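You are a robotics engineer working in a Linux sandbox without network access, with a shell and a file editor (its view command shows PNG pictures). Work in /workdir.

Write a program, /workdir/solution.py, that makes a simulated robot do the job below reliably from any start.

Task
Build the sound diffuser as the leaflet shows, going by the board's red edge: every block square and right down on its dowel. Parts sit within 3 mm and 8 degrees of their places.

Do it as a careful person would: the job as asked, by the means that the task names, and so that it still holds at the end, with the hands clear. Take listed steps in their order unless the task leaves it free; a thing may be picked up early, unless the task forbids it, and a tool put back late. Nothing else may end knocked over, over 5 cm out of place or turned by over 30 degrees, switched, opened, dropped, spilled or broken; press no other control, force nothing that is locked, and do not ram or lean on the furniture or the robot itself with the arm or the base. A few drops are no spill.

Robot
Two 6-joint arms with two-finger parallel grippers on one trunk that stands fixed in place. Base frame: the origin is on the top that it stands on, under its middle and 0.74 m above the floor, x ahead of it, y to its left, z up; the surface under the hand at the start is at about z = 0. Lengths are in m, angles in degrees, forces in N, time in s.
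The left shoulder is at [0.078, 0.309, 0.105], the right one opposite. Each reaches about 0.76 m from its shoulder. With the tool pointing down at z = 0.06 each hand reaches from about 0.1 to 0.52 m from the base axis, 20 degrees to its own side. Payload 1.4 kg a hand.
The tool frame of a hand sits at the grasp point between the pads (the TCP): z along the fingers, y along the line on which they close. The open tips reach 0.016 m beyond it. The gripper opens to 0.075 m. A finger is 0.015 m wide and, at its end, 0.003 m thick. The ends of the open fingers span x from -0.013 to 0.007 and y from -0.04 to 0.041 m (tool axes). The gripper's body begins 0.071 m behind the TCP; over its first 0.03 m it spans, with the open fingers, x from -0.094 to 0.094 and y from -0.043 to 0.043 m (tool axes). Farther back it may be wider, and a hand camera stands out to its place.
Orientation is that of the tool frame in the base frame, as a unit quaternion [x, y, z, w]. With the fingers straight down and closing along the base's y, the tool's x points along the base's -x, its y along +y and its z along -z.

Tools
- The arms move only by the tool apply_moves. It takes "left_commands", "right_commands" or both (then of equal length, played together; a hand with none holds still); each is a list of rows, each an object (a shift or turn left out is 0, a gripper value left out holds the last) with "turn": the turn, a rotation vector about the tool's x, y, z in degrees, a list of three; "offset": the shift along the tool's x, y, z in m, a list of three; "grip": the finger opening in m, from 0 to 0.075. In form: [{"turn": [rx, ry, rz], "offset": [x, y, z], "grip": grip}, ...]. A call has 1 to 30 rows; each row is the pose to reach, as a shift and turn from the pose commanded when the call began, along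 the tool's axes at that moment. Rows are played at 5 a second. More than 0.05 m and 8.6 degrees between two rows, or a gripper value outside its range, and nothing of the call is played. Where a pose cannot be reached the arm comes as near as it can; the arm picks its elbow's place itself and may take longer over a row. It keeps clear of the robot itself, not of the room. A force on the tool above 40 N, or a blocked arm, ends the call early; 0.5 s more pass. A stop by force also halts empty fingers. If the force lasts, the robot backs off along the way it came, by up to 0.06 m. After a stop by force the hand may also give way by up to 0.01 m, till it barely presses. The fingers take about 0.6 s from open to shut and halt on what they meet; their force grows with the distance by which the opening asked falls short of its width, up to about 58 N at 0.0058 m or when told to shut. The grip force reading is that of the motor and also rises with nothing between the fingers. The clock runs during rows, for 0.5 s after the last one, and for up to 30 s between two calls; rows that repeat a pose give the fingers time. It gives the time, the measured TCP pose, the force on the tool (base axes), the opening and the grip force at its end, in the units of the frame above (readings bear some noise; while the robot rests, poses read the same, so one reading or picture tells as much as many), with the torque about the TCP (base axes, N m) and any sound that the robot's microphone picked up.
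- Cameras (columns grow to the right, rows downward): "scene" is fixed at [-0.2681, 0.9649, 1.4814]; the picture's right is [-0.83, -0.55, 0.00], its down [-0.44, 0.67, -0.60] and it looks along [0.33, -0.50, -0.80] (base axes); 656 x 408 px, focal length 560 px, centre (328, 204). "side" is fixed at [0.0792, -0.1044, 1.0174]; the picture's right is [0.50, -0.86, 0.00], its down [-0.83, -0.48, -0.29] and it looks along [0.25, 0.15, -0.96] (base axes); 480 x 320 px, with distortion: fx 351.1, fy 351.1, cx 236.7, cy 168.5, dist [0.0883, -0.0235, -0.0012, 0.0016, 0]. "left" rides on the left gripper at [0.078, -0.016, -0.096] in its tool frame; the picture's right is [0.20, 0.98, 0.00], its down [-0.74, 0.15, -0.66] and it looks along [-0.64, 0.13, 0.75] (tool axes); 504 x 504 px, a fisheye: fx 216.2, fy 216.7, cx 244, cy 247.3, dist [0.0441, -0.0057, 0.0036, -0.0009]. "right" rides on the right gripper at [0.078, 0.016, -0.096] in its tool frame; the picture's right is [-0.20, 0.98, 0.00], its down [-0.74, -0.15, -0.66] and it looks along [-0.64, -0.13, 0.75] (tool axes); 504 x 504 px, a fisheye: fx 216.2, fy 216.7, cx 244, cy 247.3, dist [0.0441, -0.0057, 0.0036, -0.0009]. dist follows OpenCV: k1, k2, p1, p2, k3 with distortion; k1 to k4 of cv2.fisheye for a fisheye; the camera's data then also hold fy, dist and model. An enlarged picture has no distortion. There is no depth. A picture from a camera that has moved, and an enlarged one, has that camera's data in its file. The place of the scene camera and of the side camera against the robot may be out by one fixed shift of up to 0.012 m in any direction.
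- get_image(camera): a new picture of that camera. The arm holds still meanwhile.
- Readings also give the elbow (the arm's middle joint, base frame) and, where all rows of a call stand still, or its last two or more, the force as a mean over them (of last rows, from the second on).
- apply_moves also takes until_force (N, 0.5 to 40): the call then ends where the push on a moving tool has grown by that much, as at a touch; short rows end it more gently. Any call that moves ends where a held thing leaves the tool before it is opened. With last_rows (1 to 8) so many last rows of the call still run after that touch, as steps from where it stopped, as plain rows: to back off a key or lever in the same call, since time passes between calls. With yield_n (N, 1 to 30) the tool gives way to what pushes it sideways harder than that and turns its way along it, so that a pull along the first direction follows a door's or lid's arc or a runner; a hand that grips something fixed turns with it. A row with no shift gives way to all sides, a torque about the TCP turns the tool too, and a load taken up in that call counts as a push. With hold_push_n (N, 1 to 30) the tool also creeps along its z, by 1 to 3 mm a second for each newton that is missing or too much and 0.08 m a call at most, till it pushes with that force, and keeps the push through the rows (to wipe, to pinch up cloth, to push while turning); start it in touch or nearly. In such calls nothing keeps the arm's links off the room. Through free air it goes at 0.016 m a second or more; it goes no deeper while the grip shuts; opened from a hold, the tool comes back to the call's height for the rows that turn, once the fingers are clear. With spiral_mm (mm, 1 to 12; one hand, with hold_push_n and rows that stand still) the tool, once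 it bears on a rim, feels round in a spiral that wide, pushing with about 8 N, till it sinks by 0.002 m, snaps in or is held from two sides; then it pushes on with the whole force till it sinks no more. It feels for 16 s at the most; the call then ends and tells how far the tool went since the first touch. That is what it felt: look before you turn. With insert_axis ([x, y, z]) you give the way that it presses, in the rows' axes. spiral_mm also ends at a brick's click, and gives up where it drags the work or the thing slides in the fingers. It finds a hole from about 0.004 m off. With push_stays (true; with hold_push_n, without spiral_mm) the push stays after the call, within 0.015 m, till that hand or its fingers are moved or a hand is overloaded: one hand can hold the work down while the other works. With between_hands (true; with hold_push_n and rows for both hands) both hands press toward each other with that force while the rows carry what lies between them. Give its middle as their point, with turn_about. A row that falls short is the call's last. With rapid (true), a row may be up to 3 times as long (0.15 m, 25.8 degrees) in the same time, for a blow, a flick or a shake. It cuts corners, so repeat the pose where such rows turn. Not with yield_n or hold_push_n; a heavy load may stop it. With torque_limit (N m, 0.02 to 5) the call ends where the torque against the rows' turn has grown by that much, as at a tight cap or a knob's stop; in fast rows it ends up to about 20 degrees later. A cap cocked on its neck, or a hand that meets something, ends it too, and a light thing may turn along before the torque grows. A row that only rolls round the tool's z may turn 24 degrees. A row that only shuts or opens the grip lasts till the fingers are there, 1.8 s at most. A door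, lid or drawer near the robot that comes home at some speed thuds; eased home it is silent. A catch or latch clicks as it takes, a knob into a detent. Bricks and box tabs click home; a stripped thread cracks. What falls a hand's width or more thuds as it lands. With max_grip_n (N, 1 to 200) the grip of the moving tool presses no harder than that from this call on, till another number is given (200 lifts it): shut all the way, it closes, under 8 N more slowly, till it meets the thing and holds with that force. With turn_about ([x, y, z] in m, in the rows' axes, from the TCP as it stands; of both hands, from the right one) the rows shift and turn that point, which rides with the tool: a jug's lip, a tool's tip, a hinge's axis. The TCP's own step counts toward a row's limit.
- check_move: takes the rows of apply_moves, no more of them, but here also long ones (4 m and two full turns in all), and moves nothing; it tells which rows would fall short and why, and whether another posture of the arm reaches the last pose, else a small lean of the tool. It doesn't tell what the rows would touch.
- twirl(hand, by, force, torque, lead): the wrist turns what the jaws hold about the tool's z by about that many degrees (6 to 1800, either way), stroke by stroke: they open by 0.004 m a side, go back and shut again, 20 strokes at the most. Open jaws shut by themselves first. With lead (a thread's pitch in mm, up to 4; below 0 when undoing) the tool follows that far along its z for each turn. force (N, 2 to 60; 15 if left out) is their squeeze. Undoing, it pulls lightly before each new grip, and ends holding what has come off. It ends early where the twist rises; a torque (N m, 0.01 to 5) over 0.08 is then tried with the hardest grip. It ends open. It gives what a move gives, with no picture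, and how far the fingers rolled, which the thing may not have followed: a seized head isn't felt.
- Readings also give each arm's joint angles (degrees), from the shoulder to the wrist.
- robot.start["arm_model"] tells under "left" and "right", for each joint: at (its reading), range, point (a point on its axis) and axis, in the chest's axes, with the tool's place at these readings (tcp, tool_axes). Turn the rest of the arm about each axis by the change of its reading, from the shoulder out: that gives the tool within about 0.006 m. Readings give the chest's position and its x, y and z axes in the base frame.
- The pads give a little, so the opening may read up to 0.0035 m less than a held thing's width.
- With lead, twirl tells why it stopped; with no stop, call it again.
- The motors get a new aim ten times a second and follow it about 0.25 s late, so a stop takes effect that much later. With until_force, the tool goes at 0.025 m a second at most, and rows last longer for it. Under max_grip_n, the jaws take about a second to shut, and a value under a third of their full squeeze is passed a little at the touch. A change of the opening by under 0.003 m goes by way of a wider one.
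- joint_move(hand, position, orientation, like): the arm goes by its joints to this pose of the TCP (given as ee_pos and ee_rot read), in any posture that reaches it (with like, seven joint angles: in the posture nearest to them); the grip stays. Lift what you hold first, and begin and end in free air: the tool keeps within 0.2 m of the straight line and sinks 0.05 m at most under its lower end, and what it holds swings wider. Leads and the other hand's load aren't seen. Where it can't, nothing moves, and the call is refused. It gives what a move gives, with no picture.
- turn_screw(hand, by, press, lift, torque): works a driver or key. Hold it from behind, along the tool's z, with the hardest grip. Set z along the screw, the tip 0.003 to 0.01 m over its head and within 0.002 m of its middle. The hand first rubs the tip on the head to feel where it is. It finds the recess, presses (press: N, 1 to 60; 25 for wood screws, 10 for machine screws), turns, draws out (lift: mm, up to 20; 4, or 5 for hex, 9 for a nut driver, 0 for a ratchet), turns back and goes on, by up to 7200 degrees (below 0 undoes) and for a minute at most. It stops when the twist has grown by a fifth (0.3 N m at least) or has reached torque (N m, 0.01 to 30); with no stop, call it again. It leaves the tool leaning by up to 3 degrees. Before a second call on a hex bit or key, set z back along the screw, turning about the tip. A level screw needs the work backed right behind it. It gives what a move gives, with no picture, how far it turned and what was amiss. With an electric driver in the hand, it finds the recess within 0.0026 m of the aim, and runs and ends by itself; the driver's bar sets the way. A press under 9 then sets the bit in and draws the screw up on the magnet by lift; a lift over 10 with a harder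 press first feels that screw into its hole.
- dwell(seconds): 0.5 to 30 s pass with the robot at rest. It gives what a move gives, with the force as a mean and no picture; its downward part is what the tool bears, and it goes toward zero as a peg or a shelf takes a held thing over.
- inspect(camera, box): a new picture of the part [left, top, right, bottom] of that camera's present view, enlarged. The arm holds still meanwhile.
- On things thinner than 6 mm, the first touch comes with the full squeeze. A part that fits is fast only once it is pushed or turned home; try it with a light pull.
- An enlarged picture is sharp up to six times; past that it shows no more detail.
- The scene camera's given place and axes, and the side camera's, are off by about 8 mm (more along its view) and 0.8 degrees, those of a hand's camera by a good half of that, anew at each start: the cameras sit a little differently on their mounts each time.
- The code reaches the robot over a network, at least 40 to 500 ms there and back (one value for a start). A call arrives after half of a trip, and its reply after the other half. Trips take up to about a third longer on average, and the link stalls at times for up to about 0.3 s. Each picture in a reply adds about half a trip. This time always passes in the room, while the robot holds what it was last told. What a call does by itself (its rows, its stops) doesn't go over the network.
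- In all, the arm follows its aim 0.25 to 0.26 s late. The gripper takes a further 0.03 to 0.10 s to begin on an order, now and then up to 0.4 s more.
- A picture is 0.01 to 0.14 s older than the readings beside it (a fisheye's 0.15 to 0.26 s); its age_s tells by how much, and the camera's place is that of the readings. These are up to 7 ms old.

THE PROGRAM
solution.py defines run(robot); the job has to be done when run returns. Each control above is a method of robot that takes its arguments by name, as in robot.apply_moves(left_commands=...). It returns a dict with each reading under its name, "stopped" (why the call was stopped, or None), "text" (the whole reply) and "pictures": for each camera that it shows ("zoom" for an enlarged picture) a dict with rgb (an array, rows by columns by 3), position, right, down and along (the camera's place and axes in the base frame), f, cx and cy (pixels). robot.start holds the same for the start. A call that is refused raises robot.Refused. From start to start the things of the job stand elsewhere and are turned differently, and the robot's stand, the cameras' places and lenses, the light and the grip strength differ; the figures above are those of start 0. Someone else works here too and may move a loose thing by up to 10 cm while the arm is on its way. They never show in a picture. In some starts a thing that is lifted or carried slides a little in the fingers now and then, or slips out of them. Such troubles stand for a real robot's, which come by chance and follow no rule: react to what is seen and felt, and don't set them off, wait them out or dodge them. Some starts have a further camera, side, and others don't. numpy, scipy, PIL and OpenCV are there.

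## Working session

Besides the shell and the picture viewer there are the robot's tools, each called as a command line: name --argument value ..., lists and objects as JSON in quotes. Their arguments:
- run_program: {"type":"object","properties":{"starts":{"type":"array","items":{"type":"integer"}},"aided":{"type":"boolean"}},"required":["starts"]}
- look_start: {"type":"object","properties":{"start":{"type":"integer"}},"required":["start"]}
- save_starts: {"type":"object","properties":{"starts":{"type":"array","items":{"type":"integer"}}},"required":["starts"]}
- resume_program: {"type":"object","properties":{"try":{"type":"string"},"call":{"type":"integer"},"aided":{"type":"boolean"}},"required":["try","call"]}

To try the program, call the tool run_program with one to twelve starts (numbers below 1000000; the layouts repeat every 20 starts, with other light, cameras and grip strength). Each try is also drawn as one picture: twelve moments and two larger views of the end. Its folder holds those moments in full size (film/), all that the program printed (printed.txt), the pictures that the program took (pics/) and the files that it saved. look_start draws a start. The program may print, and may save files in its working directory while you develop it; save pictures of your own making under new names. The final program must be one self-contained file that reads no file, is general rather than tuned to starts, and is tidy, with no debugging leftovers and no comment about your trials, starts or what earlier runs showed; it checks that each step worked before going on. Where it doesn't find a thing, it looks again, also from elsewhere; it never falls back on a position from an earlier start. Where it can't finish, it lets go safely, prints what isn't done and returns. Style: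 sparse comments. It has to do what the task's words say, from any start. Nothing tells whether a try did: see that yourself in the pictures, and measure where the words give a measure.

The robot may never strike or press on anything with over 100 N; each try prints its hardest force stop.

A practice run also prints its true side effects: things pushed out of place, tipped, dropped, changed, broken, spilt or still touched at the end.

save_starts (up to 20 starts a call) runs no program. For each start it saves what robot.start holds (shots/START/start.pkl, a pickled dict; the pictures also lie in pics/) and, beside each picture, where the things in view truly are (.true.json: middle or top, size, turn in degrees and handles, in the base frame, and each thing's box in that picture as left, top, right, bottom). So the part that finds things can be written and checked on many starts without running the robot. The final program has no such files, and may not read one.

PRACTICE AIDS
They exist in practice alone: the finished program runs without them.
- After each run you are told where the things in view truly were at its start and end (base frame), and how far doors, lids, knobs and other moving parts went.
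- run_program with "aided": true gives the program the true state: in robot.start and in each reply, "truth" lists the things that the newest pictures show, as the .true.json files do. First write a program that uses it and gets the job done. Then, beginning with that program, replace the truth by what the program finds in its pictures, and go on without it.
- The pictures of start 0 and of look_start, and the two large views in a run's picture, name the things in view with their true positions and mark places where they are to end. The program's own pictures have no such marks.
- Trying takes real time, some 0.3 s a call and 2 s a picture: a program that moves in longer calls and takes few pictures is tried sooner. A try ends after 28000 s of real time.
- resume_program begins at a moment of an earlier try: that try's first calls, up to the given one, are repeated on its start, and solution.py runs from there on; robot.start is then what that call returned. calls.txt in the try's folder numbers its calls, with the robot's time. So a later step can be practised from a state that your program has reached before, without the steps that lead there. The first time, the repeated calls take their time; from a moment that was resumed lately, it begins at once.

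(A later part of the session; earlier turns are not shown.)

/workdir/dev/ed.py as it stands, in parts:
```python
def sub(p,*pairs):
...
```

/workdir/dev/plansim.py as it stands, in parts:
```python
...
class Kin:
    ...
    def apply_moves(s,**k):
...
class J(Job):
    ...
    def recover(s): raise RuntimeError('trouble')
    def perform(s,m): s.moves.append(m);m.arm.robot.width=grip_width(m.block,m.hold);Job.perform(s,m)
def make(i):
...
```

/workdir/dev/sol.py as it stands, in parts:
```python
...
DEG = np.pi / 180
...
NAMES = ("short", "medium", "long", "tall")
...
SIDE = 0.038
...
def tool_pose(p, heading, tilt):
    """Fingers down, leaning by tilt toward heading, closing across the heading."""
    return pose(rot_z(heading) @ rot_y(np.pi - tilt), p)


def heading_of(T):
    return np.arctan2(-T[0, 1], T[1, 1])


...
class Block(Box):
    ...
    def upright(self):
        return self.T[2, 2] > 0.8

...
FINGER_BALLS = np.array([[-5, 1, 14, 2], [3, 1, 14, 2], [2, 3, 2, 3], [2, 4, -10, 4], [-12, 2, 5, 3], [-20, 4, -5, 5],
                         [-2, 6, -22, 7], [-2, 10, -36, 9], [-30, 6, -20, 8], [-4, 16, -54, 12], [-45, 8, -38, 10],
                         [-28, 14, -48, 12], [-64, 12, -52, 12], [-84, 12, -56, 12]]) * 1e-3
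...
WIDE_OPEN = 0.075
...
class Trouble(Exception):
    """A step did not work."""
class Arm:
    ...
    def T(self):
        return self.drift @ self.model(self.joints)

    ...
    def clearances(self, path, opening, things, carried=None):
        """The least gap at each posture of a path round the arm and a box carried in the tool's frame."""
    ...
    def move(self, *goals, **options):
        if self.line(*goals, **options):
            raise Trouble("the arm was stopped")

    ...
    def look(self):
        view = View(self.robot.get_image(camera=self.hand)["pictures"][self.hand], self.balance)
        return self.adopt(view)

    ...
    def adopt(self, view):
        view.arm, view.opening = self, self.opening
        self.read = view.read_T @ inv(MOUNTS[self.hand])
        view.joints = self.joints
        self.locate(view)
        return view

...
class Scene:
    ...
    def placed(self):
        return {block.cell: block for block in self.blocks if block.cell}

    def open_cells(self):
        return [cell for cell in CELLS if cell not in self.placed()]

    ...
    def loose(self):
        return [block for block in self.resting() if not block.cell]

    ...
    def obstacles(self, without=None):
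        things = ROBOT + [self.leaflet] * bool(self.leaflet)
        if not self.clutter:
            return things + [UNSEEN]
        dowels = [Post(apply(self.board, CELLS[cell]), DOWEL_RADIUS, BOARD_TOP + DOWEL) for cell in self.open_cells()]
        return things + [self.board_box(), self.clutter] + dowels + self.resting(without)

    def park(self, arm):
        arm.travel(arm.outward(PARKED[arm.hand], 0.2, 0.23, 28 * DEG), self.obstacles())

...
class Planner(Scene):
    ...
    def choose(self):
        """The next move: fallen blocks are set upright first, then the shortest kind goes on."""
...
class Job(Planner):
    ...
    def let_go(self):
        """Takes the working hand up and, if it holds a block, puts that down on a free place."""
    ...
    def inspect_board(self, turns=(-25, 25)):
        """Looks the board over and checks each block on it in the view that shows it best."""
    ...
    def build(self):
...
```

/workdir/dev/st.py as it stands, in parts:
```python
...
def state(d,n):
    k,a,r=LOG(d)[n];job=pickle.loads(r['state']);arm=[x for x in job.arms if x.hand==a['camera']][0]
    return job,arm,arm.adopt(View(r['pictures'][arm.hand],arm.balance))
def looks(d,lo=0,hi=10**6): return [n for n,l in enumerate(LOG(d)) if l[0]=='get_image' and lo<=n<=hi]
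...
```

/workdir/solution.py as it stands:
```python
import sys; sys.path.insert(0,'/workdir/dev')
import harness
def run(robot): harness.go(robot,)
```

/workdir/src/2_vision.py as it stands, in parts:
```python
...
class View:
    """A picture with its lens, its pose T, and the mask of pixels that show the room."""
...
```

```bash
cd /workdir && cat dev/final.py dev/build.py dev/mk.sh dev/harness.py dev/st.py dev/plansim.py dev/ed.py dev/hooks.py dev/chk.py
```

```text
import glob,re,subprocess
src=''.join(open(f).read() for f in sorted(glob.glob('/workdir/src/*.py')))
src='\n'.join(l for l in src.split('\n') if not l.rstrip().endswith('# DBG'))
src=re.sub(r'\n{4,}','\n\n\n',src)
src=re.sub(r'\n{3,}(?= )','\n\n',src)
open('/workdir/solution.py','w').write(src.rstrip()+'\n')
compile(src,'s','exec')
print(len(src.split('\n')),'lines; long:',[i+1 for i,l in enumerate(src.split('\n')) if len(l)>120])
import glob,sys
src=''.join(open(f).read() for f in sorted(glob.glob('/workdir/src/*.py')))
open('/workdir/dev/sol.py','w').write(src)
#!/bin/bash
# usage: mk.sh "limit=2"
cd /workdir && python3 dev/build.py && cat > solution.py <<F
import sys; sys.path.insert(0,'/workdir/dev')
import harness
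def run(robot): harness.go(robot,$1)
F
python3 -m pyflakes dev/sol.py 2>/dev/null || python3 -c "import sys;sys.path.insert(0,'/workdir/dev');import sol"
import pickle,time,traceback,numpy as np
from rec import loadlog
class Stop(BaseException): pass
class Rec:
    """logs calls; may replay a prefix from an earlier log"""
    def __init__(s,robot,prefix=None,write=True):
        s._r=robot;s._p=prefix or [];s.n=0;s.start=prefix[0][2] if prefix else robot.start
        s.Refused=robot.Refused if robot else type('Refused',(Exception,),{})
        s._f=open('log.pkl','wb') if write else None;s._dump(('start',{},s.start));s.last=s.start;s.t=0
    def __reduce__(s): return (dict,())
    def _dump(s,x):
        if s._f: pickle.dump(x,s._f);s._f.flush()
    def __getattr__(s,n):
        if n.startswith('_'): raise AttributeError(n)
        def f(**k):
            s.n+=1
            if s.n<len(s._p):
                m,a,r=s._p[s.n]
                if m!=n or set(x for x in a if 'commands' in x)!=set(x for x in k if 'commands' in x): raise Stop('replay differs at %d: %s vs %s'%(s.n,m,n))
            elif s._r is None: raise Stop('end of log')
            else:
                t0=time.time()
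                try: r=getattr(s._r,n)(**k);r['real']=time.time()-t0
                except s.Refused as e: r={'refused':str(e)}
            if n=='get_image' and 'job' in s.__dict__: r['state']=pickle.dumps(s.job)
            s._dump((n,k,r))
            if 'refused' in r: raise s.Refused(r['refused'])
            s.last=r;s.t=r.get('t',s.t);return r
        return f
def go(robot,limit=99,resume=None,hook=None,**over):
    import sol
    np.set_printoptions(suppress=True,linewidth=200)
    sol.LIMIT=limit;open('sol_used.txt','w').write(open(sol.__file__).read())
    for k,v in over.items(): setattr(sol,k,v)
    t0=time.time();c0=time.process_time()
    r=Rec(robot,loadlog('/workdir/runs/'+resume[0])[:resume[1]+1] if resume else None)
    import contextlib,sys,re
    if hook: __import__('hooks').install(hook,r)
    with open('dbg.txt','w',buffering=1) as f, contextlib.redirect_stdout(f):
        try: sol.run(r)
        except Exception: traceback.print_exc(file=sys.stdout);print('CRASH')
        except Stop as e: print('CRASH stop',e)
    L=open('dbg.txt').read().split('\n')
    print('\n'.join([l[:130] for l in L if re.search('TROUBLE|CRASH|Not done|not clear|HOOK',l) and 'on its way' not in l][:16]))
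    print('placed',len(r.job.placed()))
    print('calls',r.n,'sim',r.t,'real',round(time.time()-t0),'cpu',round(time.process_time()-c0),'MB',__import__('resource').getrusage(0).ru_maxrss//1024)
import sys; sys.path.insert(0,'/workdir/dev')
from sol import *
import sol,pickle,glob,time
from rec import loadlog
np.set_printoptions(precision=1,suppress=True,linewidth=200)
_L={}
def LOG(d):
    if d not in _L: _L.clear();_L[d]=loadlog(glob.glob('/workdir/runs/'+d+'*')[0])
    return _L[d]
def state(d,n):
    k,a,r=LOG(d)[n];job=pickle.loads(r['state']);arm=[x for x in job.arms if x.hand==a['camera']][0]
    return job,arm,arm.adopt(View(r['pictures'][arm.hand],arm.balance))
def looks(d,lo=0,hi=10**6): return [n for n,l in enumerate(LOG(d)) if l[0]=='get_image' and lo<=n<=hi]
def draw(view,sets,box=(110,20,390,300),z=1.6,gain=1.4):
    l,t,r,b=box
    im=cv2.resize(np.clip(view.rgb[t:b,l:r,::-1]*gain,0,255).astype(np.uint8),None,fx=z,fy=z,interpolation=cv2.INTER_CUBIC)
    for m,c in zip(sets,((0,255,255),(255,0,255),(255,255,0),(0,0,255),(255,255,255))):
        for u in view.project(m[:,:3]): cv2.circle(im,tuple((((u-[l,t]+.5)*z-.5)*8).astype(int)),5,c,-1,cv2.LINE_AA,3)
    return im[::-1,::-1]
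def save(ims,cols=3):
    ims=list(ims)+[0*ims[0]]*(-len(ims)%cols if len(ims)>cols else 0)
    cv2.imwrite('/workdir/v/m.png',np.vstack([np.hstack(ims[i:i+cols]) for i in range(0,len(ims),cols)]))
from st import *
import json,io,contextlib
sol.LIMIT=99
class Kin:
    Refused=type('R',(Exception,),{})
    def __init__(s,st):
        s.start=st;s.n=0;s.t=0;s.T={h:pose(Rotation.from_quat(st[h+'_ee_rot']).as_matrix(),st[h+'_ee_pos']) for h in SHOULDERS};s.w={h:.075 for h in SHOULDERS};s.mingap=1
    def apply_moves(s,**k):
        s.n+=1;h='left' if 'left_commands' in k else 'right';T0=P=s.T[h];a=[a for a in s.job.arms if a.hand==h][0]
        assert 0<len(k[h+'_commands'])<=30
        for r in k[h+'_commands']:
            T=T0@from_twist(np.r_[r['offset'],np.array(r['turn'])*DEG]);v=to_twist(inv(P)@T);P=T;s.t+=.2
            if norm(v[:3])>.05 or norm(v[3:])>8.6*DEG: raise s.Refused('long row %s'%(v*MM_DEG))
            if 'grip' in r: s.w[h]=max(r['grip'],getattr(s,'width',.038)-.001)
            q=inverse(h,T);assert joint_margin(q)>-.02,q/DEG
            if a.load is None: s.mingap=min(s.mingap,a.clearances([q],s.w[h],[o for o in s.job.obstacles() if not(isinstance(o,Block) and o.distance(apply(T,PAD))<0.001)])[0])
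        s.T[h]=T;s.t+=.7;q=inverse(h,T)/DEG;g=-1 if h=='left' else 1
        return {'stopped':None,h+'_ee_pos':T[:3,3],h+'_ee_rot':Rotation.from_matrix(T[:3,:3]).as_quat(),h+'_gripper_width':s.w[h],h+'_force':[0,0,0],h+'_joint angles':[g*q[0],q[1],0,q[2],q[3],90+g*q[4],g*q[5]]}
class V: pass
class J(Job):
    def survey(s):
        for a in s.arms: a.look=lambda a=a:None;a.move(tool_pose(np.r_[a.T[:2,3],0.175],0,14*DEG));s.park(a)
    sight_block=sight_load=sight_board=check_seat=lambda *a:True
    forget_absent=find_hole=inspect_board=lambda *a:[]
    def recover(s): raise RuntimeError('trouble')
    def perform(s,m): s.moves.append(m);m.arm.robot.width=grip_width(m.block,m.hold);Job.perform(s,m)
def make(i):
    st=pickle.load(open('/workdir/shots/%d/start.pkl'%i,'rb'));tr={}
    tr=max((json.load(open(f)) for f in glob.glob('/workdir/shots/%d/pics/*.true.json'%i)),key=lambda t:len(str(t)))
    if isinstance(tr,dict): tr=[v for v in tr.values() if isinstance(v,list)][0]
    j=J(Kin(st));j.moves=[];B=[t for t in tr if 'board' in t['name']][0];j.board=pose(rot_z(B['yaw']*DEG),np.array(B['centre'])*[1,1,0])
    j.plan={(c,r):'KOGW'.index(['KGOWKG','WKGKWO','OWKGOW'][r][c]) for c,r in CELLS}
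    j.blocks=[Block(NAMES.index(t['name'].split()[0]),pose(rot_z(t['yaw']*DEG),t['centre'])) for t in tr if 'block' in t['name']]
    rims=[]
    for sgn in(1,-1):
        P=np.array([b.middle for b in j.blocks if (b.middle[1]-j.board[1,3])*sgn>0]);c=np.median(P,0)
        if sgn<0: c[0]=np.median([b.middle[0]+(.074,0,0,-.074)[b.kind] for b in j.blocks if b.middle[1]<j.board[1,3]]);c[1]=np.sort(P[:,1])[2:4].mean()
        for dy in((-.074,) if sgn>0 else(0,-.074)): j.blocks.append(Block(3,pose(p=(c[0]+.074,c[1]+dy,.0565))))
        rims+=[[c[0]+x,c[1]+y,.005] for t in np.arange(-.115,.115,.004) for x,y in((t,-.115),(t,.115),(-.115,t),(.115,t))]
    j.clutter=Cloud(np.array(rims))
    x=max(.47,j.board_box().lattice()[:,0].max()+.015)
    j.leaflet=Box(pose(rot_y(30*DEG),(x,j.board[1,3]-.03,0))@pose(p=(.03,0,.15)),(.036,.23,.17))
    if min(b.gap([j.leaflet]) for b in j.blocks)<.03: j.leaflet.T[0,3]+=.04
    return j
if __name__=='__main__':
  for i in map(int,sys.argv[1:]) if sys.argv[1:] else range(20):
    j=make(i);o=io.StringIO();t0=time.time();e=''
    try:
        with contextlib.redirect_stdout(o): j.build()
    except RuntimeError: e=[l for l in o.getvalue().split('\n') if 'TROUB' in l or l[:4] in('left','righ')][-2:]
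    r=j.arms[0].robot
    print(i,len(j.blocks),len(j.placed()),''.join((m.arm.hand[0] if m.cell else m.arm.hand[0].upper()) for m in j.moves),''.join('%d'%(m.grip.depth*100) for m in j.moves),'min merit %.2f gap %.1f'%(min([m.merit for m in j.moves]+[1]),r.mingap*1e3),r.n,round(r.t),'cpu',round(time.time()-t0),e)
def sub(p,*pairs):
    p='/workdir/src/'+[f for f in __import__('os').listdir('/workdir/src') if f.startswith(str(p))][0];s=open(p).read()
    for a,b in zip(pairs[::2],pairs[1::2]):
        if isinstance(a,tuple):
            assert s.count(a[0])==1,(s.count(a[0]),a[0]);i=s.index(a[0]);j=s.index(a[1],i+1) if a[1] else len(s);s=s[:i]+b+s[j:]
        else:
            assert s.count(a)==1,(s.count(a),a);s=s.replace(a,b)
    open(p,'w').write(s)
import numpy as np,sol,copy
def install(spec,r):
    seed=int(np.asarray(r.start['pictures']['left']['rgb'],np.int64).sum());rng=np.random.default_rng(seed)
    base=type(r).__getattr__(r,'apply_moves');S={'armed':False,'n':0,'k':0}
    pick=sol.Job.pick
    def pick2(s,m):
        pick(s,m);S['k']+=1
        S['armed']=bool(m.cell) and rng.random()<spec.get('p',(0,)*4)[m.block.kind] and S['n']<spec.get('max',5)
        if m.cell and rng.random()<spec.get('board',0):
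            d=sol.rot_z(rng.uniform(0,7))[:,0]*rng.uniform(.005,.05);a=rng.uniform(-.1,.1);print('HOOK board',d.round(3),round(a/sol.DEG),r.n)
            s.board=sol.pose(p=d)@s.board@sol.pose(sol.rot_z(a))
            for b in s.placed().values(): b.T=s.board@b.on_board
    sol.Job.pick=pick2
    def moves(**k):
        key=[x for x in k if 'commands' in x][0];rows=copy.deepcopy(k[key])
        if not S['armed']: return base(**k)
        S['armed']=False;S['n']+=1;at=min(int(rng.integers(*spec.get('rows',(1,5)))),len(rows)-2);rows=rows[:at+4]
        for x in rows[at:]: x['grip']=.046
        print('HOOK drop',sol.NAMES[r.job.active.load.kind],'row',at,'call',r.n)
        base(**{key:rows});o=dict(base(**{key:[{'grip':0.}]}));o['stopped']='hook: left the tool';return o
    r.apply_moves=moves
from st import *
PLAN={(c,r):'KOGW'.index(['KGOWKG','WKGKWO','OWKGOW'][r][c]) for c,r in CELLS}
for d in [x.split('/')[-1] for a in sys.argv[1:] for x in sorted(glob.glob('/workdir/runs/%s*'%a))]:
    L=LOG(d);res={};B=None;snd=[];fm=0
    for n,(k,a,r) in enumerate(L):
        t=r.get('text','')
        if 'sound' in t.lower() or 'thud' in t: snd.append((n,[l for l in t.split('\n') if 'sound' in l.lower() or 'thud' in l][0][:60]))
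        for h in('left','right'):
            if h+'_force' in r: fm=max(fm,norm(np.array(r[h+'_force'])))
        tr=r.get('truth') or []
        for t in tr:
            if 'board' in t['name']: B=pose(rot_z(t['yaw']*DEG),np.array(t['centre'])*[1,1,0])
        for t in tr:
            if 'block' in t['name']:
                kind=NAMES.index(t['name'].split()[0]);p=apply(inv(B),t['centre'])-[0,0,HEIGHTS[kind]/2]
                c=min(CELLS,key=lambda c:norm(CELLS[c]-p))
                if norm(CELLS[c]-p)<.018: res[c]=(kind==PLAN[c],norm(CELLS[c]-p)*1e3,abs(wrap(t['yaw']*DEG-yaw_of(B),np.pi/2))/DEG)
    v=np.array(list(res.values()));print(d,len(v),'kinds ok',v[:,0].all(),'max mm/deg',v[:,1:].max(0),'force',round(fm),snd[:5])
```

```bash
cd /workdir && python3 dev/build.py && cat > dev/g1.py <<'E'
from st import *
for d,n in (('017_start51',262),('017_start52',368)):
    m=looks(d,n)[0]
    job,arm,view=state(d,m)
    print(d,m,[(NAMES[b.kind],b.middle*1e3,b.T[:3,2]) for b in job.loose() if not b.upright()])
    t=time.time()
    try:
        mv=job.choose();print(mv.merit,mv.arm.hand,NAMES[mv.block.kind],mv.block.middle*1e3,mv.tilt/DEG,mv.grip,mv.cell,mv.goal[:3,3]*1e3,mv.goal[:3,2])
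    except Trouble as e: print('T',e)
    print(time.time()-t)
E
cd dev && python3 g1.py; nproc; free -g
```

```text
017_start51 263 [('medium', array([309. , -23.2,  23.3]), array([-0.1, -1. ,  0. ]))]
0.3281244526356034 left medium [309.  -23.2  23.3] 29.999999999999996 Grip(depth=0.002, shift=0, play=0.009, worth=0.4) None [ 150. -120.   21.] [-1.  -0.2  0. ]
4.074426651000977
017_start52 369 [('long', array([315.8,  -0.1,  17.5]), array([1., 0., 0.]))]
0.3636748521223514 left long [315.8  -0.1  17.5] 20.0 Grip(depth=0.002, shift=0, play=0.009, worth=0.4) None [170. -60.  21.] [ 0.3 -1.   0. ]
4.162652254104614
2
               total        used        free      shared  buff/cache   available
Mem:               3           0           2           0           0           3
Swap:              0           0           0
```

```bash
cd /workdir/dev && timeout 560 python3 plansim.py 9 2 6 7 10
```

```text
9 18 18 rlllLlrrllrrllrrrll 2222122222222122121 min merit 0.64 gap -6.1 218 428 cpu 25 
2 18 18 rllllrlllrrllrrlll 222222222222122211 min merit 0.63 gap 4.0 210 421 cpu 18 
6 18 18 rllllrrllrlllrrrll 222222222222122122 min merit 0.63 gap 4.2 209 406 cpu 18 
7 18 18 rllllrlllrlllrrlll 222222222222122221 min merit 0.53 gap 4.3 209 416 cpu 18 
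10 18 18 rllllrrllrrllrrlll 222222222222122122 min merit 0.45 gap 1.6 209 412 cpu 18 
```

```bash
cd /workdir/dev && cat > g2.py <<'E'
from plansim import *
j=make(9);r=j.arms[0].robot
base=Kin.apply_moves
def am(s,**k):
    g=s.mingap;s.mingap=1;o=base(s,**k)
    if s.mingap<0.002:
        import traceback
        a=j.active
        print('GAP',s.n,s.mingap,[f.name for f in traceback.extract_stack()][-5:],a.T[:3,3]*1e3,[ (type(t).__name__,getattr(t,'kind',None),round(a.clearances([a.joints],a.opening,[t])[0],4)) for t in j.obstacles() if a.clearances([a.joints],a.opening,[t])[0]<0.005],file=sys.stderr)
    return o
Kin.apply_moves=am
sol.LIMIT=6
with contextlib.redirect_stdout(io.StringIO()) as o: j.build()
print('\n'.join(l for l in o.getvalue().split('\n') if l[:4] in('left','righ')))
E
python3 g2.py
```

```text
right short [ 0.2 -0.2  0. ] -2 20 (0, 0) 104 20 merit 0.94 friction 0.8 call 4
left short [ 0.2 -0.2  0. ] -91 20 (4, 0) -76 20 merit 0.96 friction 0.8 call 15
left short [0.2 0.4 0. ] -4 20 (3, 1) -76 20 merit 0.94 friction 0.4 call 27
left short [0.2 0.5 0. ] 0 20 (1, 1) -76 20 merit 0.92 friction 0.2 call 38
left short [0.2 0.3 0. ] 3 6 [ 0.1 -0.1  0. ] -77 6 merit 0.65 friction 0.1 call 49
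left short [ 0.1 -0.1  0. ] -77 20 (2, 2) -76 20 merit 0.94 friction 0.0 call 58
right medium [ 0.2 -0.3  0. ] -90 14 (5, 1) 14 14 merit 0.67 friction 0.3 call 69GAP 53 -0.006098483321147515 ['perform', 'pick', 'grip', 'play', 'am'] [246.2 322.4  27.7] [('Post', None, np.float64(0.0033)), ('Post', None, np.float64(0.0033)), ('Post', None, np.float64(0.0033)), ('Box', None, np.float64(0.0033)), ('Box', None, np.float64(0.0033)), ('Cloud', None, np.float64(0.0033)), ('Post', None, np.float64(0.0033)), ('Post', None, np.float64(0.0033)), ('Post', None, np.float64(0.0033)), ('Post', None, np.float64(0.0033)), ('Post', None, np.float64(0.0033)), ('Post', None, np.float64(0.0033)), ('Post', None, np.float64(0.0033)), ('Post', None, np.float64(0.0033)), ('Post', None, np.float64(0.0033)), ('Post', None, np.float64(0.0033)), ('Post', None, np.float64(0.0033)), ('Post', None, np.float64(0.0033)), ('Post', None, np.float64(0.0033)), ('Post', None, np.float64(0.0033)), ('Block', 0, np.float64(0.0033)), ('Block', 0, np.float64(0.0033)), ('Block', 0, np.float64(0.0033)), ('Block', 0, np.float64(0.0033)), ('Block', 0, np.float64(0.0033)), ('Block', 1, np.float64(0.0033)), ('Block', 1, np.float64(0.0033)), ('Block', 1, np.float64(0.0033)), ('Block', 1, np.float64(0.0033)), ('Block', 2, np.float64(0.0033)), ('Block', 2, np.float64(0.0033)), ('Block', 2, np.float64(0.0033)), ('Block', 2, np.float64(0.0033)), ('Block', 3, np.float64(0.0033)), ('Block', 3, np.float64(0.0033)), ('Block', 3, np.float64(0.0033)), ('Block', 3, np.float64(0.0033)), ('Block', 3, np.float64(0.0033))]
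```

```bash
cd /workdir/dev && cat > e.py <<'E'
from ed import sub
sub(3,"        finger = FINGER_BALLS + [0, opening / 2, 0, 0]\n","        finger = np.vstack([FINGER_BALLS + [0, width / 2, 0, 0] for width in {opening, min(opening, SIDE)}])\n")
E
python3 e.py && python3 build.py && (timeout 560 python3 plansim.py 9 11 12 16 17 19 0 1 3 4 > /tmp/p1.txt & timeout 560 python3 plansim.py 5 8 13 14 15 18 10 7 > /tmp/p2.txt; wait; cat /tmp/p1.txt /tmp/p2.txt)
```

```text
9 18 18 rlllLlrrllrrllrrrll 2222122222222122121 min merit 0.39 gap -1.0 218 429 cpu 24 
11 18 18 rllllrlllrlllrrlll 222222222222122221 min merit 0.50 gap -1.0 209 416 cpu 19 
12 18 18 rrlllrrllrrllrrrll 222222222222222121 min merit 0.64 gap -1.0 209 413 cpu 19 
16 18 18 rllllrrllrrllrrrll 222222222222222221 min merit 0.65 gap -1.0 209 414 cpu 19 
17 18 18 lllllrrllrlllrrrll 222222222222122122 min merit 0.63 gap -1.0 208 411 cpu 20 
19 18 18 rllllrrllrlllrrrll 222222222221122122 min merit 0.64 gap -1.0 209 409 cpu 19 
0 18 18 rllllrlllrrllrrrll 222222222212122122 min merit 0.63 gap -1.0 209 407 cpu 18 
1 18 18 rllllrlllrlllrllll 222222222221122221 min merit 0.59 gap -1.0 210 420 cpu 19 
3 18 18 rllllrllRlrrllrrllRl 22222222122221222212 min merit 0.65 gap -1.0 231 463 cpu 28 
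4 18 18 rrllLlrrllrrllrrlll 2222022222122122212 min merit 0.36 gap -1.0 220 436 cpu 25 
5 18 18 rllllrlllrlllrlllRl 2222222222211222211 min merit 0.55 gap -1.0 220 442 cpu 30 
8 18 18 llllllllllllLllllll 2222222222211122211 min merit 0.32 gap -1.0 212 405 cpu 49 
13 18 18 rllllrlllrlllrrlll 222222222221122211 min merit 0.47 gap -1.0 209 415 cpu 20 
14 18 18 rllllrlllrrllrllRlLl 22222222221212221211 min merit 0.57 gap -1.0 229 446 cpu 33 
15 18 18 rlllLrlrllrrllrrlll 2222022222222122211 min merit 0.34 gap -1.0 223 461 cpu 25 
18 18 18 rllllrlllrlllrrrll 222222122221222111 min merit 0.31 gap -1.0 212 425 cpu 48 
10 18 18 rllllrrllrrllrrlll 222222222222122122 min merit 0.45 gap -1.0 209 410 cpu 21 
7 18 18 rllllrlllrlllrrlll 222222222222122221 min merit 0.53 gap -1.0 209 416 cpu 20 
```

```bash
cd /workdir && sed -n 118,262p src/2_vision.py
```

```text
                across = np.sqrt(np.abs(xx * s * s - 2 * xy * s * c + yy * c * c))
                along = np.sqrt(np.abs(xx * c * c + 2 * xy * s * c + yy * s * s))
                maps.append(np.clip(1.25 * (across - along) / (around + 0.07), 0, 1))
            self._ridges = np.array(maps, np.float16)
        return self._ridges

    def edges_near(self, uv, normal, paint, reach):
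        """The three likeliest edges across each point, with the given paint behind them: offsets and weights."""
        steps = np.arange(-reach - 3, reach + 3.1, 0.5)
        line = uv[:, None] + normal[:, None] * steps[:, None]
        tangent = (normal[:, ::-1] * [1, -1])[:, None]
        profile = sum(sample(self.rgb, line + t * tangent) for t in (-1.8, -0.6, 0.6, 1.8)) / 4
        jump = norm(profile[:, 4:] + profile[:, 3:-1] - profile[:, 1:-3] - profile[:, :-4])[:, 3:-3] / 2
        before, here, after = jump[:, :-2], jump[:, 1:-1], jump[:, 2:]
        offset = steps[6:-6] + 0.5 * np.clip((before - after) / (2 * (before - 2 * here + after) - 1e-6), -1, 1)
        behind = np.ones(here.shape)
        for p in set(paint) - {-1}:
            behind[paint == p] = sample(self.paint[p], line[paint == p, 1:-11])
        strength = (here / (3 + 0.06 * profile.mean(2)[:, 6:-6])) ** 2
        weight = strength / (1 + strength) * np.sqrt(here / (here.max(1, keepdims=True) + 1e-6))
        weight *= (here >= before) * (here > after) * (0.1 + 0.9 * behind) * sample(self.free, line[:, 6:-6])
        best = np.argsort(-weight, 1)[:, :3]
        return np.take_along_axis(offset, best, 1), np.take_along_axis(weight, best, 1)


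# ---------------------------------------------------------------- fitting models to edges

def edge_marks(view, T, a, b, inward, paint):
    """Marks along an edge, one to a row: place, direction, way into the face (all in the room), paint."""
    a, b = apply(T, [a, b])
    count = int(np.clip(norm(b - a) / norm((a + b) / 2 - view.eye) * view.focal[0] / 4
                        * norm(np.cross(unit(b - a), unit(a - view.eye))), 2, 40))
    t = 0.05 + 0.9 * (np.arange(count)[:, None] + 0.5) / count
    return np.c_[a + t * (b - a), np.tile(np.r_[unit(b - a), T[:3, :3] @ inward, paint], (count, 1))]


def box_marks(view, T, half, paint, feet=True):
    eye = apply(inv(T), view.eye)
    axes, marks = np.eye(3), [np.zeros((0, 10))]
    for (i, j, k), si, sj in itertools.product(((0, 1, 2), (0, 2, 1), (1, 2, 0)), (-1, 1), (-1, 1)):
        if j == 2 and sj < 0 and not feet:
            continue
        middle = si * half[i] * axes[i] + sj * half[j] * axes[j]
        u, v = si * eye[i] - half[i], sj * eye[j] - half[j]
        pixels = view.focal[0] * np.hypot(u, v) / norm(eye - middle)
        width_i = pixels * (np.arctan2(u, v) - np.arctan2(u, v + 2 * half[j])) if u > 0 else 0
        width_j = pixels * (np.arctan2(v, u) - np.arctan2(v, u + 2 * half[i])) if v > 0 else 0
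        if max(width_i, width_j) < 3 or 0.4 < min(width_i, width_j) < 3:
            continue
        inward = -sj * axes[j] if width_i > width_j else -si * axes[i]
        share = 0.5 if min(u, v) > 0 else float(abs(u) > abs(v))
        middle -= CHAMFER * (share * si * axes[i] + (1 - share) * sj * axes[j])
        marks.append(edge_marks(view, T, middle - half[k] * axes[k], middle + half[k] * axes[k], inward, paint))
    return np.vstack(marks)


def board_marks(view, T, bare_cells):
    x, y, z = BOARD_HALF[0], BOARD_HALF[1], BOARD_TOP
    marks = [edge_marks(view, T, (-x, y, z), (x, y, z), (0, -1, 0), WOOD),
             edge_marks(view, T, (-x, -y, z), (x, -y, z), (0, 1, 0), RED),
             edge_marks(view, T, (-x, STRIP - y, z), (x, STRIP - y, z), (0, -1, 0), RED)]
    for s in (-1, 1):
        marks.append(edge_marks(view, T, (s * x, STRIP - y, z), (s * x, y, z), (-s, 0, 0), WOOD))
        marks.append(edge_marks(view, T, (s * x, -y, z), (s * x, STRIP - y, z), (-s, 0, 0), RED))
    up = T[:3, 2]
    for cell in bare_cells:
        foot = apply(T, CELLS[cell])
        sight = foot - view.eye
        if abs(unit(sight) @ up) < 0.9 and DOWEL_RADIUS * view.focal[0] > 2.5 * norm(sight):
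            side = unit(np.cross(sight, up))
            marks += [np.r_[foot + s * DOWEL_RADIUS * side + 0.005 * up, up, -s * side, -1][None] for s in (-1, 1)]
    return np.vstack(marks)


def unhidden(view, marks, obstacles, grow=0.001):
    return marks[view.shows(marks[:, :3], obstacles, grow)]


class Fit:
    """Moves a model, whose pose T has the covariance cov, till its marks lie on edges in the views."""

    def __init__(self, views, marks_of, T, cov, reaches=(8, 4, 2)):
        prior = np.linalg.inv(cov)
        self.T, self.cov, self.twist, self.support, self.count = T, cov, np.zeros(6), 0.0, 0
        for reach in reaches:
            parts = [self._measure(view, marks_of(view, self.T), reach) for view in views]
            parts = [part for part in parts if part]
            if not parts:
                self.support, self.count = 0.0, 0
                return
            J, offset, weight = (np.concatenate(column) for column in zip(*parts))
            step = np.zeros(6)
            for sigma in np.geomspace(reach * 0.6, max(0.45, reach * 0.15), 8):
                share = weight * np.exp(-0.5 * ((offset - (J @ step)[:, None]) / sigma) ** 2)
                share /= share.sum(1, keepdims=True) + 0.15
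                information = J.T @ (J * share.sum(1)[:, None]) + prior
                step = np.linalg.solve(information, J.T @ (share * offset).sum(1) - prior @ self.twist)
            self.T = self.T @ from_twist(step)
            self.twist = to_twist(inv(T) @ self.T)
            self.cov = np.linalg.inv(information)
            self.count = len(J)
            self.support = ramp((weight * (np.abs(offset - (J @ step)[:, None]) < 1)).max(1), 0.1, 0.4).mean()

    def _measure(self, view, marks, reach):
        if not len(marks):
            return None
        points = marks[:, :3]
        uv = view.project(points)
        slope = np.stack([view.project(points + 1e-5 * axis) - uv for axis in np.eye(3)], -1) / 1e-5
        normal = unit(np.einsum("nij,nj->ni", slope, marks[:, 3:6]))[:, ::-1] * [1, -1]
        pull = np.einsum("ni,nij->nj", normal, slope)
        outward = np.where((pull * marks[:, 6:9]).sum(1) > 0, -1, 1)[:, None]
        pull = pull * outward @ self.T[:3, :3]
        J = np.c_[pull, np.cross(apply(inv(self.T), points), pull)]
        return (J, *view.edges_near(uv, normal * outward, marks[:, 9].astype(int), reach))


# ---------------------------------------------------------------- searching

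def grid(low, high, step, z):
    x, y = np.meshgrid(np.arange(low[0], high[0], step), np.arange(low[1], high[1], step))
    return np.stack([x, y, np.full_like(x, z)], -1)


def find_bare_board(view):
    """Best match of a wooden rectangle with a red long edge: (score, pose)."""
    step = 0.004
    plane = grid((-0.1, -0.7), (0.8, 0.8), step, BOARD_TOP)
    uv = view.project(plane)
    wood, red = sample(view.paint[WOOD] * view.free, uv), sample(view.paint[RED] * view.free, uv)
    red = cv2.dilate(red, np.ones((3, 3)))
    local = grid((-0.2, -0.2), (0.201, 0.201), step, 0)
    best = (0.0, None)
    for yaw in np.arange(0, 360, 4) * DEG:
        x, y, _ = np.moveaxis(local @ rot_z(yaw), 2, 0)
        out = np.maximum(np.abs(x) - BOARD_HALF[0], np.abs(y) - BOARD_HALF[1])
        strip = (out < 0) & (y < STRIP - BOARD_HALF[1])
        top, rim = (out < 0) & ~strip, (out > 0) & (out < 0.025)
        score = (np.maximum(cv2.filter2D(wood, -1, top / top.sum() - 0.7 * rim / rim.sum()), 0)
                 * cv2.filter2D(red, -1, strip / strip.sum()))
        if score.max() > best[0]:
            best = (float(score.max()), pose(rot_z(yaw), plane.reshape(-1, 3)[score.argmax()] * [1, 1, 0]))
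    return best
```

```bash
cd /workdir/dev && cat > e.py <<'E'
from ed import sub
sub(4,"""    def survey(self):
        for arm in self.arms:
            arm.move(tool_pose(np.r_[arm.T[:2, 3], 0.175], heading_of(arm.T), 14 * DEG), grip=WIDE_OPEN)
        self.park(self.arms[0])
        views = []
""","""    def raise_hands(self):
        for arm in self.arms:
            if arm.T[2, 3] < 0.155:
                arm.move(tool_pose(np.r_[arm.T[:2, 3], 0.175], heading_of(arm.T), 14 * DEG), grip=WIDE_OPEN)

    def survey(self):
        self.raise_hands()
        self.park(self.arms[0])
        self.blocks, views = [], []
""")
sub(5,("    def build(self):",None),'''    def step(self, after_trouble):
        """Does the next thing and tells whether the diffuser stands finished."""
        if not self.clutter:
            self.survey()
        elif after_trouble or self.lost_at:
            self.recover()
        if self.open_cells():
            self.perform(self.choose())
            if len(self.placed()) >= LIMIT: return True  # DBG
            return False
        self.inspect_board()
        return not self.open_cells()

    def build(self):
        in_a_row = 0
        for _ in range(90):
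            try:
                if self.step(in_a_row > 0):
                    return
                in_a_row = 0
            except FAILURES:
                print("  TROUBLE", repr(__import__("sys").exc_info()[1]), "call", self.arms[0].robot.n)  # DBG
                if not isinstance(__import__("sys").exc_info()[1], Trouble): print("CRASH", __import__("traceback").format_exc())  # DBG
                in_a_row += 1
                if in_a_row > (6 if self.clutter else 2):
                    raise
        raise Trouble("too much went wrong")

    def finish(self):
        for _ in range(3):
            try:
                if self.clutter and self.open_cells():
                    self.let_go()
                if self.active:
                    self.park(self.active)
                return
            except FAILURES as failure:
                print(f"The hand is not clear yet: {failure}.")


def run(robot):
    job = Job(robot)
    try:
        job.build()
    except FAILURES as failure:
        print(f"Not done: {failure}. Dowels without their block (column, row from the red edge): {job.open_cells()}")
    job.finish()
''')
sub(3,'''    """A step did not work."""

''','''    """A step did not work."""


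# The last three come of pictures that show too little to compute with.
FAILURES = (Trouble, ValueError, IndexError, cv2.error)

''',
'''            try:
                reply = self.robot.apply_moves(**{self.hand + "_commands": rows}, **options)
            except self.robot.Refused as refusal:
                raise Trouble(f"a move was refused ({refusal})") from None
''','''            reply = self.call(self.robot.apply_moves, **{self.hand + "_commands": rows}, **options)
''',
'''    def _note(self, reply):''','''    def call(self, control, **arguments):
        try:
            return control(**arguments)
        except self.robot.Refused as refusal:
            raise Trouble(f"the robot refused ({refusal})") from None

    def _note(self, reply):''',
('    def look(self):','    def adopt'),'''    def look(self):
        reply = self.call(self.robot.get_image, camera=self.hand)
        return self.adopt(View(reply["pictures"][self.hand], self.balance))

    def zoom(self, box):
        reply = self.call(self.robot.inspect, camera=self.hand, box=[int(b) for b in box])
        return self.adopt(View(reply["pictures"]["zoom"], self.balance))

''')
E
python3 e.py && cd .. && dev/mk.sh "limit=99" && cd dev && python3 plansim.py 0
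```

```text
Traceback (most recent call last):
  File "/workdir/dev/plansim.py", line 49, in <module>
    with contextlib.redirect_stdout(o): j.build()
                                        ~~~~~~~^^
  File "/workdir/dev/sol.py", line 1887, in build
    if self.step(in_a_row > 0):
       ~~~~~~~~~^^^^^^^^^^^^^^
  File "/workdir/dev/sol.py", line 1877, in step
    self.perform(self.choose())
    ~~~~~~~~~~~~^^^^^^^^^^^^^^^
  File "/workdir/dev/plansim.py", line 26, in perform
    def perform(s,m): s.moves.append(m);m.arm.robot.width=grip_width(m.block,m.hold);Job.perform(s,m)
                                                                                     ~~~~~~~~~~~^^^^^
  File "/workdir/dev/sol.py", line 1813, in perform
    self.pick(move)
    ~~~~~~~~~^^^^^^
  File "/workdir/dev/sol.py", line 1680, in pick
    view = arm.look()
  File "/workdir/dev/sol.py", line 1012, in look
    reply = self.call(self.robot.get_image, camera=self.hand)
                      ^^^^^^^^^^^^^^^^^^^^
AttributeError: 'Kin' object has no attribute 'get_image'
```

```bash
cd /workdir/dev && sed -i 's/redirect_stdout(o): j.build()/redirect_stdout(o): j.survey();j.build()/' plansim.py && python3 plansim.py 0; cat ../solution.py; df -h /workdir | tail -1
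```

```text
0 18 18 rllllrlllrrllrrrll 222222222212122122 min merit 0.63 gap -1.0 209 407 cpu 19 
import sys; sys.path.insert(0,'/workdir/dev')
import harness
def run(robot): harness.go(robot,limit=99)
/dev/vda        252G  8.0G   74G  10% /
```

run_program --starts '[49,55,64,48,78]' --aided true

```text
start 49: the program ran to its end; ended at 699 s after 454 calls; force stops 0; side effects: none; picture: runs/018_start49/film.png
truly, at the start (base frame, m): diffuser board middle [0.27, 0.056, 0.018], turned -76.0 degrees; short diffuser block middle [0.237, 0.467, 0.019], turned -90.0 degrees; short diffuser block middle [0.23, -0.166, 0.019], turned -91.0 degrees; short diffuser block middle [0.234, 0.395, 0.019], turned -94.0 degrees; short diffuser block middle [0.232, -0.242, 0.019], turned -92.0 degrees; short diffuser block middle [0.238, 0.322, 0.019], turned -87.0 degrees; medium diffuser block middle [0.23, -0.314, 0.032], turned -90.0 degrees; medium diffuser block middle [0.307, 0.467, 0.032], turned -90.0 degrees; medium diffuser block middle [0.306, -0.167, 0.032], turned -94.0 degrees; medium diffuser block middle [0.31, 0.394, 0.032], turned -92.0 degrees; long diffuser block middle [0.306, -0.242, 0.044], turned -94.0 degrees; long diffuser block middle [0.307, 0.321, 0.044], turned -90.0 degrees; long diffuser block middle [0.303, -0.313, 0.044], turned -92.0 degrees; long diffuser block middle [0.381, 0.467, 0.044], turned -93.0 degrees; tall diffuser block middle [0.377, -0.169, 0.057], turned -88.0 degrees; tall diffuser block middle [0.381, 0.396, 0.057], turned -88.0 degrees
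truly, at the end (base frame, m): diffuser board middle [0.27, 0.058, 0.018], turned -76.0 degrees; short diffuser block middle [0.26, 0.118, 0.036], turned -166.0 degrees; short diffuser block middle [0.251, -0.011, 0.036], turned -76.0 degrees; short diffuser block middle [0.28, 0.039, 0.036], turned -165.0 degrees; short diffuser block middle [0.21, 0.148, 0.036], turned 15.0 degrees; short diffuser block middle [0.31, 0.089, 0.036], turned 15.0 degrees; medium diffuser block middle [0.301, -0.04, 0.049], turned 15.0 degrees; medium diffuser block middle [0.29, 0.168, 0.049], turned -76.0 degrees; medium diffuser block middle [0.331, 0.009, 0.049], turned -76.0 degrees; medium diffuser block middle [0.23, 0.069, 0.049], turned -166.0 degrees; long diffuser block middle [0.221, 0.108, 0.061], turned 14.0 degrees; long diffuser block middle [0.32, 0.049, 0.061], turned -165.0 degrees; long diffuser block middle [0.262, -0.05, 0.061], turned -75.0 degrees; long diffuser block middle [0.27, 0.079, 0.061], turned -166.0 degrees; tall diffuser block middle [0.241, 0.029, 0.074], turned -75.0 degrees; tall diffuser block middle [0.25, 0.159, 0.074], turned -166.0 degrees

placed 18
calls 454 sim 698.6 real 1310 cpu 61 MB 494

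start 55: the program ran to its end; ended at 636 s after 397 calls; force stops 0; side effects: none; picture: runs/018_start55/film.png
truly, at the start (base frame, m): diffuser board middle [0.274, 0.094, 0.018], turned 96.0 degrees; short diffuser block middle [0.193, 0.48, 0.019], turned 36.0 degrees; short diffuser block middle [0.185, -0.127, 0.019], turned -92.0 degrees; short diffuser block middle [0.184, 0.395, 0.019], turned -94.0 degrees; short diffuser block middle [0.186, -0.203, 0.019], turned -93.0 degrees; short diffuser block middle [0.188, 0.322, 0.019], turned -87.0 degrees; medium diffuser block middle [0.184, -0.275, 0.032], turned -91.0 degrees; medium diffuser block middle [0.262, 0.478, 0.032], turned 76.0 degrees; medium diffuser block middle [0.262, -0.128, 0.032], turned -94.0 degrees; medium diffuser block middle [0.26, 0.394, 0.032], turned -92.0 degrees; long diffuser block middle [0.26, -0.204, 0.044], turned -95.0 degrees; long diffuser block middle [0.257, 0.321, 0.044], turned -90.0 degrees; long diffuser block middle [0.257, -0.275, 0.044], turned -92.0 degrees; long diffuser block middle [0.331, 0.467, 0.044], turned -93.0 degrees; tall diffuser block middle [0.333, -0.131, 0.057], turned -88.0 degrees; tall diffuser block middle [0.331, 0.396, 0.057], turned -88.0 degrees
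truly, at the end (base frame, m): diffuser board middle [0.274, 0.094, 0.018], turned 96.0 degrees; short diffuser block middle [0.302, 0.159, 0.036], turned 6.0 degrees; short diffuser block middle [0.275, 0.033, 0.036], turned -84.0 degrees; short diffuser block middle [0.32, -0.004, 0.036], turned 96.0 degrees; short diffuser block middle [0.23, 0.069, 0.036], turned 6.0 degrees; short diffuser block middle [0.267, 0.114, 0.036], turned 97.0 degrees; medium diffuser block middle [0.239, -0.013, 0.049], turned -84.0 degrees; medium diffuser block middle [0.311, 0.078, 0.049], turned -84.0 degrees; medium diffuser block middle [0.221, 0.151, 0.049], turned 6.0 degrees; medium diffuser block middle [0.257, 0.195, 0.049], turned -174.0 degrees; long diffuser block middle [0.315, 0.037, 0.061], turned 6.0 degrees; long diffuser block middle [0.298, 0.2, 0.061], turned -83.0 degrees; long diffuser block middle [0.226, 0.11, 0.061], turned 6.0 degrees; long diffuser block middle [0.271, 0.074, 0.061], turned -84.0 degrees; tall diffuser block middle [0.28, -0.008, 0.074], turned 7.0 degrees; tall diffuser block middle [0.262, 0.155, 0.074], turned -83.0 degrees
  TROUBLE Trouble('a block is not where it was') call 193
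placed 18
calls 397 sim 636.0 real 1155 cpu 66 MB 547

start 64: the program ran to its end; ended at 648 s after 394 calls; force stops 0; side effects: none; picture: runs/018_start64/film.png
truly, at the start (base frame, m): diffuser board middle [0.236, 0.143, 0.018], turned -87.0 degrees; short diffuser block middle [0.191, 0.53, 0.019], turned -10.0 degrees; short diffuser block middle [0.184, -0.071, 0.019], turned -91.0 degrees; short diffuser block middle [0.184, 0.445, 0.019], turned -94.0 degrees; short diffuser block middle [0.187, -0.147, 0.019], turned -92.0 degrees; short diffuser block middle [0.188, 0.372, 0.019], turned -87.0 degrees; medium diffuser block middle [0.186, -0.219, 0.032], turned -90.0 degrees; medium diffuser block middle [0.257, 0.517, 0.032], turned -90.0 degrees; medium diffuser block middle [0.261, -0.071, 0.032], turned -93.0 degrees; medium diffuser block middle [0.26, 0.444, 0.032], turned -92.0 degrees; long diffuser block middle [0.26, -0.147, 0.044], turned -94.0 degrees; long diffuser block middle [0.257, 0.371, 0.044], turned -90.0 degrees; long diffuser block middle [0.257, -0.209, 0.044], turned 38.0 degrees; long diffuser block middle [0.331, 0.517, 0.044], turned -93.0 degrees; tall diffuser block middle [0.332, -0.073, 0.057], turned -88.0 degrees; tall diffuser block middle [0.331, 0.446, 0.057], turned -88.0 degrees
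truly, at the end (base frame, m): diffuser board middle [0.236, 0.143, 0.018], turned -87.0 degrees; short diffuser block middle [0.243, 0.123, 0.036], turned -178.0 degrees; short diffuser block middle [0.239, 0.205, 0.036], turned 2.0 degrees; short diffuser block middle [0.282, 0.165, 0.036], turned -178.0 degrees; short diffuser block middle [0.204, 0.08, 0.036], turned 3.0 degrees; short diffuser block middle [0.196, 0.244, 0.036], turned 93.0 degrees; medium diffuser block middle [0.246, 0.041, 0.049], turned 3.0 degrees; medium diffuser block middle [0.285, 0.084, 0.049], turned -177.0 degrees; medium diffuser block middle [0.2, 0.162, 0.049], turned 3.0 degrees; medium diffuser block middle [0.279, 0.247, 0.049], turned -87.0 degrees; long diffuser block middle [0.206, 0.039, 0.061], turned -87.0 degrees; long diffuser block middle [0.241, 0.164, 0.061], turned -88.0 degrees; long diffuser block middle [0.284, 0.125, 0.061], turned 92.0 degrees; long diffuser block middle [0.198, 0.203, 0.061], turned -88.0 degrees; tall diffuser block middle [0.28, 0.206, 0.074], turned 3.0 degrees; tall diffuser block middle [0.237, 0.245, 0.074], turned -87.0 degrees
  TROUBLE Trouble('a block is not where it was') call 189
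placed 18
calls 394 sim 647.6 real 1164 cpu 61 MB 493

start 48: the program ran to its end; ended at 716 s after 422 calls; force stops 0; side effects: none; picture: runs/018_start48/film.png
truly, at the start (base frame, m): diffuser board middle [0.27, 0.303, 0.018], turned -88.0 degrees; short diffuser block middle [0.237, 0.667, 0.019], turned -90.0 degrees; short diffuser block middle [0.235, 0.082, 0.019], turned -96.0 degrees; short diffuser block middle [0.234, 0.595, 0.019], turned -94.0 degrees; short diffuser block middle [0.232, 0.006, 0.019], turned -97.0 degrees; short diffuser block middle [0.238, 0.522, 0.019], turned -87.0 degrees; medium diffuser block middle [0.225, -0.066, 0.032], turned -95.0 degrees; medium diffuser block middle [0.321, 0.677, 0.032], turned -88.0 degrees; medium diffuser block middle [0.311, 0.076, 0.032], turned -98.0 degrees; medium diffuser block middle [0.31, 0.594, 0.032], turned -92.0 degrees; long diffuser block middle [0.305, 0.0, 0.044], turned -98.0 degrees; long diffuser block middle [0.307, 0.521, 0.044], turned -90.0 degrees; long diffuser block middle [0.297, -0.07, 0.044], turned -96.0 degrees; long diffuser block middle [0.381, 0.667, 0.044], turned -93.0 degrees; tall diffuser block middle [0.382, 0.068, 0.057], turned -92.0 degrees; tall diffuser block middle [0.381, 0.596, 0.057], turned -88.0 degrees
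truly, at the end (base frame, m): diffuser board middle [0.27, 0.303, 0.018], turned -88.0 degrees; short diffuser block middle [0.231, 0.404, 0.036], turned -178.0 degrees; short diffuser block middle [0.277, 0.283, 0.036], turned 3.0 degrees; short diffuser block middle [0.238, 0.24, 0.036], turned -177.0 degrees; short diffuser block middle [0.316, 0.325, 0.036], turned -88.0 degrees; short diffuser block middle [0.273, 0.365, 0.036], turned -87.0 degrees; medium diffuser block middle [0.319, 0.244, 0.049], turned 3.0 degrees; medium diffuser block middle [0.234, 0.322, 0.049], turned 3.0 degrees; medium diffuser block middle [0.313, 0.407, 0.049], turned -88.0 degrees; medium diffuser block middle [0.28, 0.201, 0.049], turned -88.0 degrees; long diffuser block middle [0.239, 0.199, 0.061], turned -88.0 degrees; long diffuser block middle [0.317, 0.285, 0.061], turned -87.0 degrees; long diffuser block middle [0.275, 0.324, 0.061], turned -88.0 degrees; long diffuser block middle [0.233, 0.363, 0.061], turned -88.0 degrees; tall diffuser block middle [0.272, 0.406, 0.074], turned -87.0 degrees; tall diffuser block middle [0.279, 0.242, 0.074], turned -88.0 degrees

placed 18
calls 422 sim 716.3 real 1286 cpu 101 MB 550

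start 78: the program ran to its end; ended at 638 s after 405 calls; force stops 0; side effects: none; picture: runs/018_start78/film.png
truly, at the start (base frame, m): diffuser board middle [0.21, 0.196, 0.018], turned -90.0 degrees; short diffuser block middle [0.187, 0.567, 0.019], turned -90.0 degrees; short diffuser block middle [0.181, -0.046, 0.019], turned -89.0 degrees; short diffuser block middle [0.184, 0.495, 0.019], turned -94.0 degrees; short diffuser block middle [0.186, -0.122, 0.019], turned -90.0 degrees; short diffuser block middle [0.188, 0.422, 0.019], turned -87.0 degrees; medium diffuser block middle [0.188, -0.194, 0.032], turned -88.0 degrees; medium diffuser block middle [0.257, 0.567, 0.032], turned -90.0 degrees; medium diffuser block middle [0.257, -0.043, 0.032], turned -91.0 degrees; medium diffuser block middle [0.26, 0.494, 0.032], turned -92.0 degrees; long diffuser block middle [0.243, -0.112, 0.044], turned -101.0 degrees; long diffuser block middle [0.257, 0.421, 0.044], turned -90.0 degrees; long diffuser block middle [0.26, -0.19, 0.044], turned -89.0 degrees; long diffuser block middle [0.331, 0.567, 0.044], turned -93.0 degrees; tall diffuser block middle [0.328, -0.042, 0.057], turned -85.0 degrees; tall diffuser block middle [0.331, 0.496, 0.057], turned -88.0 degrees
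truly, at the end (base frame, m): diffuser board middle [0.21, 0.196, 0.018], turned -90.0 degrees; short diffuser block middle [0.216, 0.258, 0.036], turned 91.0 degrees; short diffuser block middle [0.257, 0.217, 0.036], turned 1.0 degrees; short diffuser block middle [0.174, 0.299, 0.036], turned 91.0 degrees; short diffuser block middle [0.175, 0.135, 0.036], turned 1.0 degrees; short diffuser block middle [0.216, 0.176, 0.036], turned -90.0 degrees; medium diffuser block middle [0.217, 0.094, 0.049], turned 0.0 degrees; medium diffuser block middle [0.257, 0.135, 0.049], turned -180.0 degrees; medium diffuser block middle [0.256, 0.299, 0.049], turned -89.0 degrees; medium diffuser block middle [0.175, 0.216, 0.049], turned -90.0 degrees; long diffuser block middle [0.176, 0.094, 0.061], turned 0.0 degrees; long diffuser block middle [0.174, 0.258, 0.061], turned -90.0 degrees; long diffuser block middle [0.257, 0.176, 0.061], turned 1.0 degrees; long diffuser block middle [0.216, 0.217, 0.061], turned -89.0 degrees; tall diffuser block middle [0.175, 0.176, 0.074], turned 0.0 degrees; tall diffuser block middle [0.256, 0.258, 0.074], turned -90.0 degrees

placed 18
calls 405 sim 638.5 real 1137 cpu 82 MB 493
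```

```bash
cd /workdir/dev && python3 chk.py 018; cd ../runs; for d in 018*; do echo $d; grep -c "STOP" $d/dbg.txt; grep -c "hover" $d/dbg.txt; grep -c "dowel" $d/dbg.txt; done; grep -v "^    board\|^    load\|^    block" 018_start49/dbg.txt | cut -c1-150 | sed -n 1,400p | awk '/^left|^right/{hdr=$0;n=0} /dowel/{n++; if(n==2) print hdr}' 
```

```text
018_start48 15 kinds ok True max mm/deg [1.2 1. ] force 19 []
018_start49 15 kinds ok True max mm/deg [1.8 1. ] force 21 []
018_start55 15 kinds ok True max mm/deg [1.6 1. ] force 20 []
018_start64 15 kinds ok True max mm/deg [1.6 1. ] force 18 []
018_start78 15 kinds ok True max mm/deg [1.4 1. ] force 16 []
018_start48
19
22
23
018_start49
20
23
31
018_start55
11
19
19
018_start64
12
18
18
018_start78
14
21
23
left long [0.315 0.321 0.045] 0 20 (3, 2) -76 20 merit 0.94 friction 1.3 call 245
left tall [0.388 0.397 0.058] 3 38 (0, 1) -75 38 merit 0.74 friction 1.3 call 422
```

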